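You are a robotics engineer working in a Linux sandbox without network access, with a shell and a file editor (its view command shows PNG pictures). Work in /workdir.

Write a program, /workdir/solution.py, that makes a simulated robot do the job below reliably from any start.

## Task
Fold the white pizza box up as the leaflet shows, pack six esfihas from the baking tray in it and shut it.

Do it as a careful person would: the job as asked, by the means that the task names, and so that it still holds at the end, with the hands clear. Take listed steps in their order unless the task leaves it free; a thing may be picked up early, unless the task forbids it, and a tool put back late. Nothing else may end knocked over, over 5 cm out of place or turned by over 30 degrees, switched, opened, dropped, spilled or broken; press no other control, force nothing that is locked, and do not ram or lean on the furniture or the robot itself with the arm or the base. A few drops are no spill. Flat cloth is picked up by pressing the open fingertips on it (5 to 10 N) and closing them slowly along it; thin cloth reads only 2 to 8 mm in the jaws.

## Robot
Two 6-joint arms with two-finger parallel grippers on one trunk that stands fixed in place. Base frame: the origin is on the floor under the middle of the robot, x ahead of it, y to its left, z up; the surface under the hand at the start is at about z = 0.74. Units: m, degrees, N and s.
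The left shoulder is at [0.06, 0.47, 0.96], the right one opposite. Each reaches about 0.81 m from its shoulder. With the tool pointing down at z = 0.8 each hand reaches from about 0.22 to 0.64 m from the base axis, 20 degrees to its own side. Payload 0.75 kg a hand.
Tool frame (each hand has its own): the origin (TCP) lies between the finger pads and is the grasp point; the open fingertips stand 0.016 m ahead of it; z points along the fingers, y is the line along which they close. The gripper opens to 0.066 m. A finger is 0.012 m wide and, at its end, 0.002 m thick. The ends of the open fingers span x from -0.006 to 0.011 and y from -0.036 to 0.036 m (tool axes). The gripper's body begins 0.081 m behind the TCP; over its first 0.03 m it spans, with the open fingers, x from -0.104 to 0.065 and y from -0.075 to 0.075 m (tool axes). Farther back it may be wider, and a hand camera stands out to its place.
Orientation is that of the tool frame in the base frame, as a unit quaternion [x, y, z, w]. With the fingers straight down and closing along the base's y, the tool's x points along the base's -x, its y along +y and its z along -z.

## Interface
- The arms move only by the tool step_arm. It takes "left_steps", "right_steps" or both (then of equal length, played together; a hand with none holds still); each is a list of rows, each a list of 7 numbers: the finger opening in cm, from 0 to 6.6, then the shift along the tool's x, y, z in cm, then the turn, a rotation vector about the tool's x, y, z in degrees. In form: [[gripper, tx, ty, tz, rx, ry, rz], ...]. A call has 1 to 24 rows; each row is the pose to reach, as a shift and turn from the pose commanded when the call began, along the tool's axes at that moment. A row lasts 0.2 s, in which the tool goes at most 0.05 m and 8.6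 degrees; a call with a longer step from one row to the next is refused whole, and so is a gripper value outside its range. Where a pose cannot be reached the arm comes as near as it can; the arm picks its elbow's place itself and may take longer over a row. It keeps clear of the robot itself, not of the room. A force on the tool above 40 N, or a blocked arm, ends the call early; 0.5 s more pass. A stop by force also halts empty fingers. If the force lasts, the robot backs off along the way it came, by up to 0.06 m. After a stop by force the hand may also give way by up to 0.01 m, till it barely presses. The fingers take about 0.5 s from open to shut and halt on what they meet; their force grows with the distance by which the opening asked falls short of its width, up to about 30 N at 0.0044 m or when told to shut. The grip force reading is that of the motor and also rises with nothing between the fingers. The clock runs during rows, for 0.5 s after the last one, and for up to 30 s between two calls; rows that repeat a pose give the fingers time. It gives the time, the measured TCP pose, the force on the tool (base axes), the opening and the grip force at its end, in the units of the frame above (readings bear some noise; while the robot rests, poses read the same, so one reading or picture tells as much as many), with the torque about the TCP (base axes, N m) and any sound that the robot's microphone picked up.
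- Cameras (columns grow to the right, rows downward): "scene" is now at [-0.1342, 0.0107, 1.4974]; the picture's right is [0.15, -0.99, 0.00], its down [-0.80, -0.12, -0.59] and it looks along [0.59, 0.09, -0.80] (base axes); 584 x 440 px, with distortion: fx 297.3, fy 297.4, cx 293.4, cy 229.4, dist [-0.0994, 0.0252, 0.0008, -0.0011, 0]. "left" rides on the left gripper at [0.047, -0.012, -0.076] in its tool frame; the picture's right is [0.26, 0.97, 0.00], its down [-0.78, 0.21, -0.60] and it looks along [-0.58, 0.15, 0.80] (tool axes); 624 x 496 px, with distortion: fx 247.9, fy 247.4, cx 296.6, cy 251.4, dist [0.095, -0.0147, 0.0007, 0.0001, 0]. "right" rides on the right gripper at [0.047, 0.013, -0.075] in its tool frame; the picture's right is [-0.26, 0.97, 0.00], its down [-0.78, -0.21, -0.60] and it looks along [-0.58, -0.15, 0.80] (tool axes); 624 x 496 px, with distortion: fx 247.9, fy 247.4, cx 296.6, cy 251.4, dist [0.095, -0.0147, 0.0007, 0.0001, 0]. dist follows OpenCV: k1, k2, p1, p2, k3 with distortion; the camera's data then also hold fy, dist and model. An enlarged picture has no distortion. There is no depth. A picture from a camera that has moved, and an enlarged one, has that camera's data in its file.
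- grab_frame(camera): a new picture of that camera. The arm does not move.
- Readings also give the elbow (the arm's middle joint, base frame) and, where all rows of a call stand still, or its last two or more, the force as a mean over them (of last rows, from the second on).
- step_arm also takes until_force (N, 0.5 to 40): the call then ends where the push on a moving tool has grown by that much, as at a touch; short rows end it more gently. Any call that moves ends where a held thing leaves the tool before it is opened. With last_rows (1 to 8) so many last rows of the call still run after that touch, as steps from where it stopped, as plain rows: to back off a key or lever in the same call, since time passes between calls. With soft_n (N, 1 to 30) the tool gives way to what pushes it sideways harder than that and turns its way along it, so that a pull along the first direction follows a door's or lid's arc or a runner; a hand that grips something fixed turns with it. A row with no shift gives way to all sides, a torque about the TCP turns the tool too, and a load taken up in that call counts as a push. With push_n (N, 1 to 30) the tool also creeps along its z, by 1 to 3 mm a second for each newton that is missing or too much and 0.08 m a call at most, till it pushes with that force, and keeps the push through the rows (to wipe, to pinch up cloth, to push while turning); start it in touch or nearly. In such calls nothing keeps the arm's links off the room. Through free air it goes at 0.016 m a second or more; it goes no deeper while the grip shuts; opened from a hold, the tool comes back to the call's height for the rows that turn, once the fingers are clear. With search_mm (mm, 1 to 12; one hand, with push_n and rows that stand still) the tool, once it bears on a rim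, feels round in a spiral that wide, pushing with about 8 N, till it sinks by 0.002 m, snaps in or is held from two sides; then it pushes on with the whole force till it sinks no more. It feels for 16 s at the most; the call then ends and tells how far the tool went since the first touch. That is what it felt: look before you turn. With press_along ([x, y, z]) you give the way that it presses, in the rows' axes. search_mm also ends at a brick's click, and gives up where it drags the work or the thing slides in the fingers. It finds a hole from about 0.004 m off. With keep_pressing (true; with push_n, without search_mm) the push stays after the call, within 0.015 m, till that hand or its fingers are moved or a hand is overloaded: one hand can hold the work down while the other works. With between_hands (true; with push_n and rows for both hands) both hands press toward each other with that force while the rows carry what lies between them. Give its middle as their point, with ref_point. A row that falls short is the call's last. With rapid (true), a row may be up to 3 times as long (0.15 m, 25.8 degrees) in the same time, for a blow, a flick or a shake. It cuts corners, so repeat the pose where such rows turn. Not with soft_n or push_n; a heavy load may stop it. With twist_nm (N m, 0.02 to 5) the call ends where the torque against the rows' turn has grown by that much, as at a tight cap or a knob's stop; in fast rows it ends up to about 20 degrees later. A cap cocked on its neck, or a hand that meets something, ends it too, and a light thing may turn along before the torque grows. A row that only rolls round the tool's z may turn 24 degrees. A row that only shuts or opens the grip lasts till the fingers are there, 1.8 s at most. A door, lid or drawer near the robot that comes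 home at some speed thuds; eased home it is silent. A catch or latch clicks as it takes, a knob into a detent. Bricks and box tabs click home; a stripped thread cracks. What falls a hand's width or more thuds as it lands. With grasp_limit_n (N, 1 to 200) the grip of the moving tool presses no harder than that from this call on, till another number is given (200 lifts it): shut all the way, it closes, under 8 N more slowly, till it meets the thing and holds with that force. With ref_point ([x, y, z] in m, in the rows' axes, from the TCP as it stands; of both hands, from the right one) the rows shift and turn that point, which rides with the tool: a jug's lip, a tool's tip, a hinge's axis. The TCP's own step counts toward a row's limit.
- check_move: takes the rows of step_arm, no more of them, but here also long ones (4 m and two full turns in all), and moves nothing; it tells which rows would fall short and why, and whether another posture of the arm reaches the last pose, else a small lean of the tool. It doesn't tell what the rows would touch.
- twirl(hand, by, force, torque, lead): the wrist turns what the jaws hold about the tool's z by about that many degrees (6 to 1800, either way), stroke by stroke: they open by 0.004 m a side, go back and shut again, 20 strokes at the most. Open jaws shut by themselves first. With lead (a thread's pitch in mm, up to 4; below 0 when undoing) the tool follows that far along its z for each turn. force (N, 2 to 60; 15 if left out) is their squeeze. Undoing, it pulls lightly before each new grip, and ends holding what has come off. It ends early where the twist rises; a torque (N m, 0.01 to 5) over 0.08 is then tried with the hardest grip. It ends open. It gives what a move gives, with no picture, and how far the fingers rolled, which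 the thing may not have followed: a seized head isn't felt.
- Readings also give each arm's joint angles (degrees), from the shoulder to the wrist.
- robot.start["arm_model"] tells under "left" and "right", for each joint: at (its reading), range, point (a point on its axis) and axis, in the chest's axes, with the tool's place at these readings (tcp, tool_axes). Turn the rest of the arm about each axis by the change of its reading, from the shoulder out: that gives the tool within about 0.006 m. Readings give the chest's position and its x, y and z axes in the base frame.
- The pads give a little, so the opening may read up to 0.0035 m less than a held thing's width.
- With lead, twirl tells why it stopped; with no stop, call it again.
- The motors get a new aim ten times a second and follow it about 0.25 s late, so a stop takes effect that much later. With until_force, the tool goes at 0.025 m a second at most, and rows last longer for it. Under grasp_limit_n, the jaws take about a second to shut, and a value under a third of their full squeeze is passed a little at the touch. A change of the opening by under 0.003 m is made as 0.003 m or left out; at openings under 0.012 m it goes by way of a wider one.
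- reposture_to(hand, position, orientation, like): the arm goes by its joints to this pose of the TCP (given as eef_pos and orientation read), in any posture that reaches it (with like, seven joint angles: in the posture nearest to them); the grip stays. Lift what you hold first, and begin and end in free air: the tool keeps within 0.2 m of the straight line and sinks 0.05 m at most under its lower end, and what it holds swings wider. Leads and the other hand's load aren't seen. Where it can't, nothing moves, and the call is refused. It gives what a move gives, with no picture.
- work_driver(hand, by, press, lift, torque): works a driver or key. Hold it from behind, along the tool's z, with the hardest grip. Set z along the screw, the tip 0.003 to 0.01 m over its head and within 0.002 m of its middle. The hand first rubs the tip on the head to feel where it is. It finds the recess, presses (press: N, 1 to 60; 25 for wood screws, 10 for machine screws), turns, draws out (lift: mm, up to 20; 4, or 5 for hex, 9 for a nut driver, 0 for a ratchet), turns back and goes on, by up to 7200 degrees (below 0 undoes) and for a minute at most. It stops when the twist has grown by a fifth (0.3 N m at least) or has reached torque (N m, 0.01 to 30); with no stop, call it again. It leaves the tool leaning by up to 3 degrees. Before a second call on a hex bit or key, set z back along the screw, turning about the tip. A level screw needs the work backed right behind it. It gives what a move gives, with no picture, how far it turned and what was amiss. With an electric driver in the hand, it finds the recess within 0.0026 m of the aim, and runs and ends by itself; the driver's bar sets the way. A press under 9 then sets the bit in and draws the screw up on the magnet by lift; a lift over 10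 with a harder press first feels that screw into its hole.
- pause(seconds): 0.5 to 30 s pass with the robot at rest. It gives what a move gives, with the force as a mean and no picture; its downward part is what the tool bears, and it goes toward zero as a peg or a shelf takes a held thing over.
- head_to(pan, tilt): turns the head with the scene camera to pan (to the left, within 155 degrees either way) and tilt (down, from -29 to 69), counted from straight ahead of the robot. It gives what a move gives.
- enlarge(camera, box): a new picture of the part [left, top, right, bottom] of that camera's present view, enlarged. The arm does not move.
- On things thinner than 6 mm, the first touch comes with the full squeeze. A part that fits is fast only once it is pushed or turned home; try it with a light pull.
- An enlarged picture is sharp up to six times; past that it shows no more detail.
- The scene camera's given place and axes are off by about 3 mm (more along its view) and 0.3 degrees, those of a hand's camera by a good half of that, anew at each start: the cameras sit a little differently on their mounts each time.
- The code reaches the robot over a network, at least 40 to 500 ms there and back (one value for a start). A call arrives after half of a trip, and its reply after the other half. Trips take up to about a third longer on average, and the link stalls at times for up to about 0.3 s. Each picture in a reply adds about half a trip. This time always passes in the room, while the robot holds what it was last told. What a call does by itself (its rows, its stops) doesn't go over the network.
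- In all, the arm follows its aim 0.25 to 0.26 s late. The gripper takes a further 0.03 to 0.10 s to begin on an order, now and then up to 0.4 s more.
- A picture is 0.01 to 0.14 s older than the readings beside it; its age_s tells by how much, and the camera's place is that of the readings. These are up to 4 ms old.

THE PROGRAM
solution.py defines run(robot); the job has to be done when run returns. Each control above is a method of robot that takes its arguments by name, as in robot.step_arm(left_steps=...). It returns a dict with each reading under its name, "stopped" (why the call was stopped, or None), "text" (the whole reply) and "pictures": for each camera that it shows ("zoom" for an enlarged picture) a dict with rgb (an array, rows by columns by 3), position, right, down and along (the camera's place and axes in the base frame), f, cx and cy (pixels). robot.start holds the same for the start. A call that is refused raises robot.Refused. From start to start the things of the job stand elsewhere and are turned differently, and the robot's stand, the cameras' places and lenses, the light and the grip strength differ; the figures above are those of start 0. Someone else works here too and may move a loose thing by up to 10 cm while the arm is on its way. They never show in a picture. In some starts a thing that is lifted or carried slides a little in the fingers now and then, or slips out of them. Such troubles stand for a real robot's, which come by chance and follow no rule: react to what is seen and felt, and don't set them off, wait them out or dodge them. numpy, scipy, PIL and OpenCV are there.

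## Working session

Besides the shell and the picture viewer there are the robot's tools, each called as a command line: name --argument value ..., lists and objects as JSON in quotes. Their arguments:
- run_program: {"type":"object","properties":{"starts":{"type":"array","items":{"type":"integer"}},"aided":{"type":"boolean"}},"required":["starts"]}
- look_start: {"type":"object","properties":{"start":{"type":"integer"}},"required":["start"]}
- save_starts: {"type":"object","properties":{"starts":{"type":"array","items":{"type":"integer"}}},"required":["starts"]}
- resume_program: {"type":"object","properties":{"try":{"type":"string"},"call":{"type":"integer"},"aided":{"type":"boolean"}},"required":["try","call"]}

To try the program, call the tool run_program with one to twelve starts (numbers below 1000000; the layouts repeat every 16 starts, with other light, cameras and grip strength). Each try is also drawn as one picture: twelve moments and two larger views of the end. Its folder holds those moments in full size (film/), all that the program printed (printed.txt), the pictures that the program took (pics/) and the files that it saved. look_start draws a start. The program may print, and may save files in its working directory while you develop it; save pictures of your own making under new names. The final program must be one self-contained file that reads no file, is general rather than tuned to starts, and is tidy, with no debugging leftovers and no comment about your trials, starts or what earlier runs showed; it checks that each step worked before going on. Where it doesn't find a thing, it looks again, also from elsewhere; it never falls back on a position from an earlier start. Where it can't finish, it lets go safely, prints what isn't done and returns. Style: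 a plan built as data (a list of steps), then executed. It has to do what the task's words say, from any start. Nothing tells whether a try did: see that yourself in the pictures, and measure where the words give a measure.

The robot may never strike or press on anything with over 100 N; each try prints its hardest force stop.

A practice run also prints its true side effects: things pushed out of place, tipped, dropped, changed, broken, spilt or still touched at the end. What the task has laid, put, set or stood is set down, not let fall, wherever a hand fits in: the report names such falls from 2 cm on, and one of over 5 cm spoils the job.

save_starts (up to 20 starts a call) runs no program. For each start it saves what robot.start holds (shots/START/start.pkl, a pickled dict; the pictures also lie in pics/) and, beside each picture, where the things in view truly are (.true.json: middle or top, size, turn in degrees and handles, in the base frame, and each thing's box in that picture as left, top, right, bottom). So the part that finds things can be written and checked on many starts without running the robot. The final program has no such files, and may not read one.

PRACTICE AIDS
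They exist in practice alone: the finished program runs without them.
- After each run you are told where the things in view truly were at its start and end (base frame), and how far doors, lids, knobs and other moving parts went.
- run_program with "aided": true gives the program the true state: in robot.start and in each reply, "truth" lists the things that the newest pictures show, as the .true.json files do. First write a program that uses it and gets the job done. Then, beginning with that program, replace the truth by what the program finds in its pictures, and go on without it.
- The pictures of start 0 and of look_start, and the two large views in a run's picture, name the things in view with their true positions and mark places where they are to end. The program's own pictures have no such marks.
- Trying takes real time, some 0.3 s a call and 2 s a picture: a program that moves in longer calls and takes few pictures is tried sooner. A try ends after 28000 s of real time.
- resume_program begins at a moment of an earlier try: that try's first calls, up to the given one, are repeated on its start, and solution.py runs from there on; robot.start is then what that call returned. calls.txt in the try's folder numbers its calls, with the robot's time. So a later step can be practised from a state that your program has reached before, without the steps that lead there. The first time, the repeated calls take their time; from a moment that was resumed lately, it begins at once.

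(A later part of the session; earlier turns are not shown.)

```bash
cd /workdir; ls dev; ls runs | tail -5
```

```text
an2.py
an3.py
cal0.py
ctl.py
e1.py
e10.py
e11.py
e12.py
e13.py
e14.py
e15.py
e16.py
e17.py
e18.py
e19.py
e2.py
e20.py
e21.py
e22.py
e3.py
e4.py
e5.py
e6.py
e7.py
e8.py
e9.py
fit0.py
kin.py
last.sh
lib0.py
lid.py
map1.py
mk.sh
mock.py
piv.py
tips.py
tips2.py
top.py
util.py
068_start6
069_start6
070_start6
071_start6
072_start6
```

```bash
cd /workdir/dev; wc -l *.py *.sh; cat mk.sh; cat lib0.py; cat kin.py
```

```text
   24 an2.py
   12 an3.py
   19 cal0.py
  139 ctl.py
   19 e1.py
   18 e10.py
   20 e11.py
   22 e12.py
   28 e13.py
    6 e14.py
    8 e15.py
    7 e16.py
    5 e17.py
    4 e18.py
    5 e19.py
   16 e2.py
    3 e20.py
    4 e21.py
    4 e22.py
   23 e3.py
   24 e4.py
   15 e5.py
   21 e6.py
   23 e7.py
   27 e8.py
   22 e9.py
   51 fit0.py
   24 kin.py
   37 lib0.py
   96 lid.py
   25 map1.py
   40 mock.py
  298 piv.py
   16 tips.py
   18 tips2.py
   14 top.py
   19 util.py
   16 last.sh
    2 mk.sh
 1174 total
#!/bin/bash
cd /workdir/dev; cat lib0.py kin.py ctl.py piv.py lid.py $1 > ../solution.py; python mock.py ${2:-6} $3
import numpy as np, json, pickle, time
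from scipy.spatial.transform import Rotation as Rot
def unit(v): v=np.asarray(v,float); return v/np.linalg.norm(v)
def frame(z,y):
    z=unit(z); y=np.asarray(y,float); y=unit(y-z*(y@z)); return np.column_stack([np.cross(y,z),y,z])
def rot(axis,deg): return Rot.from_rotvec(unit(axis)*np.radians(deg)).as_matrix()
DOWN=frame([0,0,-1],[0,1,0])
class Bot:
    def __init__(s,robot):
        s.r=robot; s.last=robot.start; s.cmd={h:s.pose(h) for h in('left','right')}; s.grip={h:robot.start[h+'_gripper_width']*100 for h in s.cmd}; s.log=[]
    def pose(s,h): return np.array(s.last[h+'_eef_pos']),Rot.from_quat(s.last[h+'_orientation']).as_matrix()
    def goto(s,h,p,R,**k):
        s.last=s.r.reposture_to(hand=h,position=list(map(float,p)),orientation=list(map(float,Rot.from_matrix(R).as_quat())),**k); s.cmd[h]=(np.array(p,float),R)
    def path(s,h,way,grip=None,step=0.02,turn=6,hold=1,**k):
        if grip is not None: s.grip[h]=grip
        P=[];p0,R0=s.cmd[h]
        for p,R in way:
            p=np.array(p,float); w=Rot.from_matrix(R0.T@R).as_rotvec(); n=int(max(1,np.ceil(np.linalg.norm(p-p0)/step),np.ceil(np.degrees(np.linalg.norm(w))/turn)))
            P+=[(p0+(p-p0)*i/n,R0@Rot.from_rotvec(w*i/n).as_matrix()) for i in range(1,n+1)]; p0,R0=p,R
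        P+=[P[-1]]*hold
        for i in range(0,len(P),24):
            p0,R0=s.cmd[h]
            rows=[[float(np.clip(s.grip[h],0,6.6))]+list(map(float,R0.T@(p-p0)*100))+list(map(float,np.degrees(Rot.from_matrix(R0.T@R).as_rotvec()))) for p,R in P[i:i+24]]
            s.last=s.r.step_arm(**{h+'_steps':rows},**k); s.cmd[h]=P[i:i+24][-1]
            if s.last['stopped']: print('STOP',s.last['stopped']); s.cmd[h]=s.pose(h); break
        return s.last
    def move(s,h,p,R=None,**k): return s.path(h,[(p,s.cmd[h][1] if R is None else R)],**k)
    def scene(s):
        s.sc=s.r.grab_frame(camera='scene')['pictures']['scene']; return s.sc
    def zoom(s,X,w=50):
        p=s.sc; d=np.array(X)-p['position']; c=np.array([d@p['right'],d@p['down']])/(d@p['along'])*p['f']+[p['cx'],p['cy']]
        return s.r.enlarge(camera='scene',box=[int(max(0,c[0]-w)),int(max(0,c[1]-w*.75)),int(min(584,c[0]+w)),int(min(440,c[1]+w*.75))])['pictures']['zoom']
    def truth(s): return {t['name'].replace('white pizza box ','').replace('white pizza ',''):t for t in s.last.get('truth',[])}
    def angles(s): return {k:t['now'] for k,t in s.truth().items() if 'now' in t and abs(t['now'])>0.4}
    def show(s,h,tag=''):
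        p,R=s.pose(h); pc,Rc=s.cmd[h]; b=s.truth().get('box',{})
        print(tag,h,np.round(p*1000,1),'d',np.round((p-pc)*1000,1),np.round(np.degrees(Rot.from_matrix(R@Rc.T).as_rotvec()),1),'F',s.last[h+'_force'],'g',s.last[h+'_gripper_width'],s.angles(),b.get('centre'),b.get('yaw'),b.get('tilt'),s.last.get('sound',''))
SHOULDER={'left':np.array([0.06,0.47,0.96]),'right':np.array([0.06,-0.47,0.96])}
LIM=np.array([[-175,175],[-104,70],[2,178],[-175,175],[-105,126],[-175,175]],float)
SG={'left':np.array([-1,1,1,-1,1,-1.]),'right':np.ones(6)}
def Ry(a): c,s=np.cos(a),np.sin(a); return np.array([[c,0,s],[0,1,0],[-s,0,c]])
def Rz(a): c,s=np.cos(a),np.sin(a); return np.array([[c,-s,0],[s,c,0],[0,0,1]])
def fk(h,q,full=False):
    a=np.radians(np.asarray(q,float))*SG[h]; S=SHOULDER[h]
    R0=Rz(a[0]); R1=R0@Ry(a[1]); E=S+R1@[0.05955,0,0.3]; R2=R1@Ry(a[2]); W=E+R2@[0,0,0.3]; R3=R2@Rz(a[3]); R4=R3@Ry(a[4]); R=R4@Rz(a[5]); p=W+R@[0,0,0.1997]
    if full: return p,R,np.array([S,S,E,W,W,W]),np.array([R0[:,2],R1[:,1],R2[:,1],R3[:,2],R4[:,1],R[:,2]])*SG[h][:,None]
    return p,R
def ik(h,p,R,flip=False):
    w=p-R[:,2]*0.1997-SHOULDER[h]; a0=np.arctan2(w[1],w[0]); r=np.hypot(w[0],w[1]); d=np.hypot(r,w[2]); L=np.hypot(0.05955,0.3); off=np.arctan2(0.05955,0.3)
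    if d>L+0.3: return None
    t=np.arctan2(r,w[2]); up=t-np.arccos((L*L+d*d-0.09)/(2*L*d)); fore=t+np.arccos((0.09+d*d-L*L)/(0.6*d))
    M=(Rz(a0)@Ry(fore)).T@R; s=-1 if flip else 1
    a4=s*np.arccos(np.clip(M[2,2],-1,1)); a3=np.arctan2(s*M[1,2],s*M[0,2]); a5=np.arctan2(s*M[2,1],-s*M[2,0])
    return np.degrees([a0,up-off,fore-up+off,a3,a4,a5])*SG[h]
def jq(r,h): return np.delete(np.array(r[h+'_joint angles']),2)
def ikv(h,P,R,flip):
    w=P-R[...,2]*0.1997-SHOULDER[h]; a0=np.arctan2(w[...,1],w[...,0]); r=np.hypot(w[...,0],w[...,1]); d=np.hypot(r,w[...,2]); L=np.hypot(0.05955,0.3); off=np.arctan2(0.05955,0.3)
    t=np.arctan2(r,w[...,2]); up=t-np.arccos(np.clip((L*L+d*d-0.09)/(2*L*d),-1,1)); f=t+np.arccos(np.clip((0.09+d*d-L*L)/(0.6*d),-1,1))
    c,s_,cf,sf=np.cos(a0),np.sin(a0),np.cos(f),np.sin(f)
    M=np.stack([np.stack([c*cf,s_*cf,-sf],-1),np.stack([-s_,c,0*c],-1),np.stack([c*sf,s_*sf,cf],-1)],-2)@R; s=-1 if flip else 1
    return np.degrees(np.stack([a0,up-off,f-up+off,np.arctan2(s*M[...,1,2],s*M[...,0,2]),s*np.arccos(np.clip(M[...,2,2],-1,1)),np.arctan2(s*M[...,2,1],-s*M[...,2,0])],-1))*SG[h]
```

```bash
cd /workdir/dev; cat ctl.py
```

```text
np.set_printoptions(suppress=True,linewidth=200)
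TIP=np.array([0.003,0,0.0135])
HAND=np.array([[0,.075,-.081],[0,-.075,-.081],[0,.075,-.111],[0,-.075,-.111],[-.104,0,-.09],[.065,0,-.076],[.04,0,-.2],[-.04,0,-.2],[0,.04,-.2],[0,-.04,-.2]])
KP=np.array([43,230,220,70,35,10.])
def lever(h,q):
    p,R,O,A=fk(h,q,True); E=O[2];W=O[3];S=O[0]
    pts=[(S+(E-S)*0.65,0.8,1),((E+W)/2,0.95,2),(W+R[:,2]*0.09,0.75,5)]
    return np.array([sum(m*9.81*np.cross(c-O[j],[0,0,-1])@A[j] for c,m,k in pts if j<=k) for j in range(6)])
def sagfr(h,q):
    g=lever(h,q)
    return g*[0,.155,.145,.5,.8,0],np.array([.33,.1,.43,.12,.13,.3])+np.abs(g)*[0,.08,0,0,.07,0]
def rv(R): return np.degrees(Rot.from_matrix(R).as_rotvec())
class Need(Exception): pass
class Arm:
    def __init__(s,bot,h,err):
        s.b=bot; s.h=h; s.flip=s.want=False; s.err=np.array(err,float); s.qc=s.q(); s.grip=bot.last[h+'_gripper_width']; s.dir=np.zeros(6); s.bias=np.zeros(6); s.goal=s.pose()
    def q(s):
        r=s.b.last; q0=jq(r,s.h); q=ik(s.h,np.array(r[s.h+'_eef_pos']),Rot.from_quat(r[s.h+'_orientation']).as_matrix(),q0[4]<0)
        return q if q is not None and np.abs(q-q0).max()<0.5 else q0
    def true(s,q):
        p,R=fk(s.h,q+s.err[:6]); return p+R@(s.err[6:9]/1000+TIP)+s.err[9:12]/1000,R
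    def pose(s): return s.true(s.q())
    def raw(s,p,R,flip):
        q=ik(s.h,p-R@(s.err[6:9]/1000+TIP)-s.err[9:12]/1000,R,flip)
        return None if q is None else q-s.err[:6]
    def solve(s,p,R):
        if p[2]<0.73: raise ValueError('low %s'%p)
        q=s.raw(p,R,s.flip)
        if q is None: raise ValueError('reach %s'%p)
        if (q<LIM[:,0]+1).any() or (q>LIM[:,1]-1).any() or q[2]<18: raise ValueError('limit %s %s'%(p,q))
        return q
    def margins(s,P,R,flip):
        q=ikv(s.h,P-R@(s.err[6:9]/1000+TIP)-s.err[9:12]/1000,R,flip)-s.err[:6]; q=np.unwrap(q,period=360,axis=-2)
        X=P[...,None,:]+np.einsum('...ij,kj->...ki',R,HAND-TIP); plat=np.maximum(X[...,0]-.19,X[...,2]-.855).min(-1)*1000
        m=np.minimum(q-LIM[:,0],LIM[:,1]-q).min(-1)
        return np.minimum.reduce([m,np.abs(q[...,4])-12,q[...,2]-25,63-q[...,1],plat]).min(-1)
    def margin(s,poses,flip): return s.margins(np.array([p for p,R in poses]),np.array([R for p,R in poses]),flip)
    def choose(s,make,opts=(1,-1),move=True):
        best=max((min(s.margin(make(o),f),15)-1*f,-i,f) for i,o in enumerate(opts) for f in(False,True)); print('choose %.0f %d %d'%best)
        if best[0]<2 and move:
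            b=s.b; G=np.array(np.meshgrid(np.arange(.28,.455,.01),np.arange(.05,.46,.02),np.arange(-30,31,10.),indexing='ij')).reshape(3,-1).T; G=G[G[:,0]+np.maximum(-np.sin(np.radians(G[:,2]))*.3,np.sin(np.radians(G[:,2]))*.15)<.455]
            y0=np.degrees(np.arctan2(b.B[1,0],b.B[0,0])); Q=Rot.from_euler('z',(G[:,2]-y0)[:,None],degrees=True).as_matrix(); C=np.c_[G[:,:2],0*G[:,0]+.74]; m=-99
            for o in opts:
                ps=make(o); P=C[:,None]+np.einsum('gij,nj->gni',Q,np.array([p for p,R in ps])-b.c); R=Q[:,None]@np.array([R for p,R in ps])
                for f in(False,True): m=np.maximum(m,s.margins(P,R,f))
            i=np.argmax(np.minimum(m,12)-np.linalg.norm(C-b.c,axis=1)*20-np.abs(G[:,2])*.05); print('choose station',G[i].round(2),m[i].round()); raise Need(G[i])
        s.want=best[2]; return opts[-best[1]]
    def go(s,p,R,g=None):
        """free move to a pose above the work"""
        p0,R0=s.goal; r=rv(R0.T@R); way=[(p0+(p-p0)*t,R0@Rot.from_rotvec(np.radians(r)*t).as_matrix()) for t in np.linspace(0,1,9)]
        if s.want==s.flip and np.linalg.norm(r)<60 and s.margin(way,s.flip)>-5: s.path([(p,R,s.grip if g is None else g)],step=0.04,turn=8)
        else: s.jump(p,R,s.want)
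    def jump(s,p,R,flip=False):
        s.flip=s.want=flip; p=np.array(p,float); q=s.solve(p,R); q=q-sagfr(s.h,q)[0]; pc,Rc=fk(s.h,q)
        s.b.last=s.b.r.reposture_to(hand=s.h,position=pc.tolist(),orientation=Rot.from_matrix(Rc).as_quat().tolist(),like=np.insert(q,2,0).tolist()); s.qc=q; s.goal=(p,R)
    def send(s,Q,G,**k):
        rows=[];q0=s.qc;g0=s.grip
        for q,g in zip(Q,G):
            (p0,R0),(p1,R1)=fk(s.h,q0),fk(s.h,q); m=3 if k.get('rapid') else 1; n=int(max(1,np.ceil(np.linalg.norm(p1-p0)/0.047/m),np.ceil(np.linalg.norm(rv(R0.T@R1))/8.2/m)))
            rows+=[(q0+(q-q0)*i/n,g0+(g-g0)*i/n) for i in range(1,n+1)]; q0,g0=q,g
        g0=s.grip; at=None; up=0
        for i,(q,g) in enumerate(rows):
            if abs(g-g0)>=0.00305: up=np.sign(g-g0); g0=g; at=i
            rows[i]=(q,g0)
        if at is not None and (G[-1]-g0)*up>0: rows[at:]=[(q,G[-1]) for q,g in rows[at:]]
        for i in range(0,len(rows),24):
            p0,R0=fk(s.h,s.qc); out=[]
            for q,g in rows[i:i+24]:
                p,R=fk(s.h,q); out.append([float(np.clip(g*100,0,6.6))]+(R0.T@(p-p0)*100).tolist()+rv(R0.T@R).tolist())
            s.b.last=s.b.r.step_arm(**{s.h+'_steps':out},**k); s.qc,s.grip=q,g
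            s.b.log.append((s.h,s.qc,s.q(),s.b.last[s.h+'_force'],s.b.last[s.h+'_moment']))
            ex=[l for l in s.b.last['text'].split('\n') if not l.startswith(('clock','left_','right_','chest','head','stops so far','left joints allow','right joints allow'))]
            if ex: print(str(ex)[:150])
            if s.b.last['stopped'] and 'left the tool' in s.b.last['stopped']: s.qc=s.q(); return s.send([q for q,g in rows[i:][-1:]],[rows[-1][1]])
            if s.b.last['stopped']: s.show('STOP'); s.b.look(*s.b.loc(s.pose()[0]),60); raise SystemExit
    def path(s,way,force=(0,0,0),step=0.012,turn=5,start=None,lead=True,**k):
        """way: (p,R[,grip]) waypoints of the fingertips' middle."""
        p0,R0=start or s.goal; g0=s.grip; D=[];G=[]
        for w in way:
            p,R=np.array(w[0],float),w[1]; g=w[2] if len(w)>2 else g0; r=rv(R0.T@R); n=int(max(1,np.ceil(np.linalg.norm(p-p0)/step),np.ceil(np.linalg.norm(r)/turn)))
            for i in range(1,n+1): D.append(s.solve(p0+(p-p0)*i/n,R0@Rot.from_rotvec(np.radians(r)*i/n).as_matrix())); G.append(g0+(g-g0)*i/n)
            p0,R0,g0=p,R,g
        s.goal=(p0,R0); Q=[]; prev=s.q(); first=lead
        for q in D:
            sag,f=sagfr(s.h,q); p,R,O,A=fk(s.h,q,True); push=np.degrees(np.cross(p+R@TIP-O,force)*A).sum(1)/KP
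            d=np.clip((q-prev)/0.08,-1,1); s.dir=np.clip(s.dir+2*d,-1,1)
            if first: Q.append(prev-sag+0.8*f*s.dir+push); G.insert(0,s.grip); first=False
            Q.append(q-sag+f*s.dir+push); prev=q
        s.send(Q,G,**k)
    def move(s,p,R=None,grip=None,**k): s.path([(p,s.goal[1] if R is None else R,s.grip if grip is None else grip)],**k)
    def settle(s,tol=0.001,n=3):
        for i in range(n):
            p,R=s.pose()
            if np.linalg.norm(p-s.goal[0])<tol: break
            q=s.solve(*s.goal); e=q-s.q(); sag,f=sagfr(s.h,q); d=np.sign(e)*(np.abs(e)>0.05)
            qc=np.where(d==0,s.qc,np.where(d*s.dir>0.9,s.qc+e,q-sag+f*d)); s.dir=np.where(d==0,s.dir,d); s.send([qc],[s.grip])
    def touch(s,p,F=3,over=0.004):
        s.move(np.array(p)+[0,0,0.008]); s.settle(); s.move(np.array(p)-[0,0,over],force=(0,0,-F),step=0.004); dz=s.pose()[0][2]-p[2]; s.goal=(np.array(p)+[0,0,dz-0.001],s.goal[1]); return dz
    def check(s,p,R):
        p0,R0=fk(s.h,s.qc); p,R=fk(s.h,s.solve(np.array(p,float),R))
        return s.b.r.check_move(**{s.h+'_steps':[[s.grip*100]+(R0.T@(p-p0)*100).tolist()+rv(R0.T@R).tolist()]})['text']
    def fingers(s,g): s.send([s.qc],[g])
    def show(s,tag=''):
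        p,R=s.pose(); b=s.b.truth().get('box',{}); L=s.b.last
        f=lambda v,n=0:' '.join('%.*f'%(n,x) for x in v); ab=lambda k:''.join(w[0] for w in k.split())
        print(tag,s.h[0],'@',f(s.b.loc(p)),'e',f((p-s.goal[0])*1000),'F',f(L[s.h+'_force']),'g %.1f %.1fN'%(L[s.h+'_gripper_width']*1000,L[s.h+'_gripper_force']),' '.join('%s=%.0f'%(ab(k),v) for k,v in s.b.angles().items() if abs(v)>1.5),'box',f(np.array(b.get('centre',[0]))*1000),b.get('yaw'),b.get('tilt') or '',L.get('sound') or '')
def aim(az,tilt,roll=0): return rot([0,0,1],az)@rot([0,1,0],-tilt)@rot([0,0,1],roll)@DOWN
ERR6={'left':[0.6,0.5,0.1,-2.3,1.,4.4,-2.,-1.5,0.1,4.7,-1.9,-1.1],'right':[0.5,0.2,0.,-1.5,1.5,-2.1,-4.,0.3,0.8,7.,3.4,-1.4]}
ERR6['left'][6:9]=[-0.4,-0.4,-0.7]; ERR6['right'][6:9]=[-0.2,1.1,1.0]
class Cell(Bot):
    def __init__(s,robot,state=None):
        Bot.__init__(s,robot); s.L=Arm(s,'left',ERR6['left']); s.R=Arm(s,'right',ERR6['right']); s.sync(); s.sc=None
    def sync(s):
        T=s.truth().get('box')
        if T is None: print('no box'); return
        s.c=np.array(T['centre'][:2]+[0.74]); s.B=rot([0,0,1],T['yaw'])
    def W(s,u,v,z): return s.c+s.B@np.array([u,v,z])/1000
    def loc(s,p): return s.B.T@(p-s.c)*1000
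    def look(s,u,v,z,w=40):
        if s.sc is None: s.scene()
        return s.zoom(s.W(u,v,z),w)
    def cam(s,h): return s.r.grab_frame(camera=h)['pictures'][h]
    def done(s): pickle.dump(s.log,open('log.pkl','wb'))
    def mark(s,name):
        if s.last['clock']<5 or s.last.get('mock'): return
        st={h:{k:v for k,v in a.__dict__.items() if k not in('b','raw','margin')} for h,a in(('L',s.L),('R',s.R))}; st.update(name=name,c=s.c,B=s.B)
        pickle.dump(st,open('/workdir/state/%.2f_%.4f.pkl'%(s.last['clock'],s.last['left_eef_pos'][0]),'wb')); print('MARK',name,'clock',s.last['clock'])
    def resume(s):
        if s.last['clock']==0: return None
        import glob; f=min(glob.glob('/workdir/state/*.pkl'),key=lambda f:np.abs(np.array(f[15:-4].split('_'),float)-[s.last['clock'],s.last['left_eef_pos'][0]])@[1,300]); st=pickle.load(open(f,'rb')); s.L.__dict__.update(st['L']); s.R.__dict__.update(st['R']); s.c=st['c']; s.B=st['B']; return st['name']
def play(robot,steps):
    b=Cell(robot); at=b.resume(); names=[f.__name__ for f in steps]
    for f in steps[0 if at is None else names.index(at)+1:]:
        f(b); b.mark(f.__name__)
def do(b,f,*a,**k):
    for i in range(3):
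        try: return f(b,*a,**k)
        except Need as e: shift(b,*e.args[0])
    raise ValueError('no station')
```

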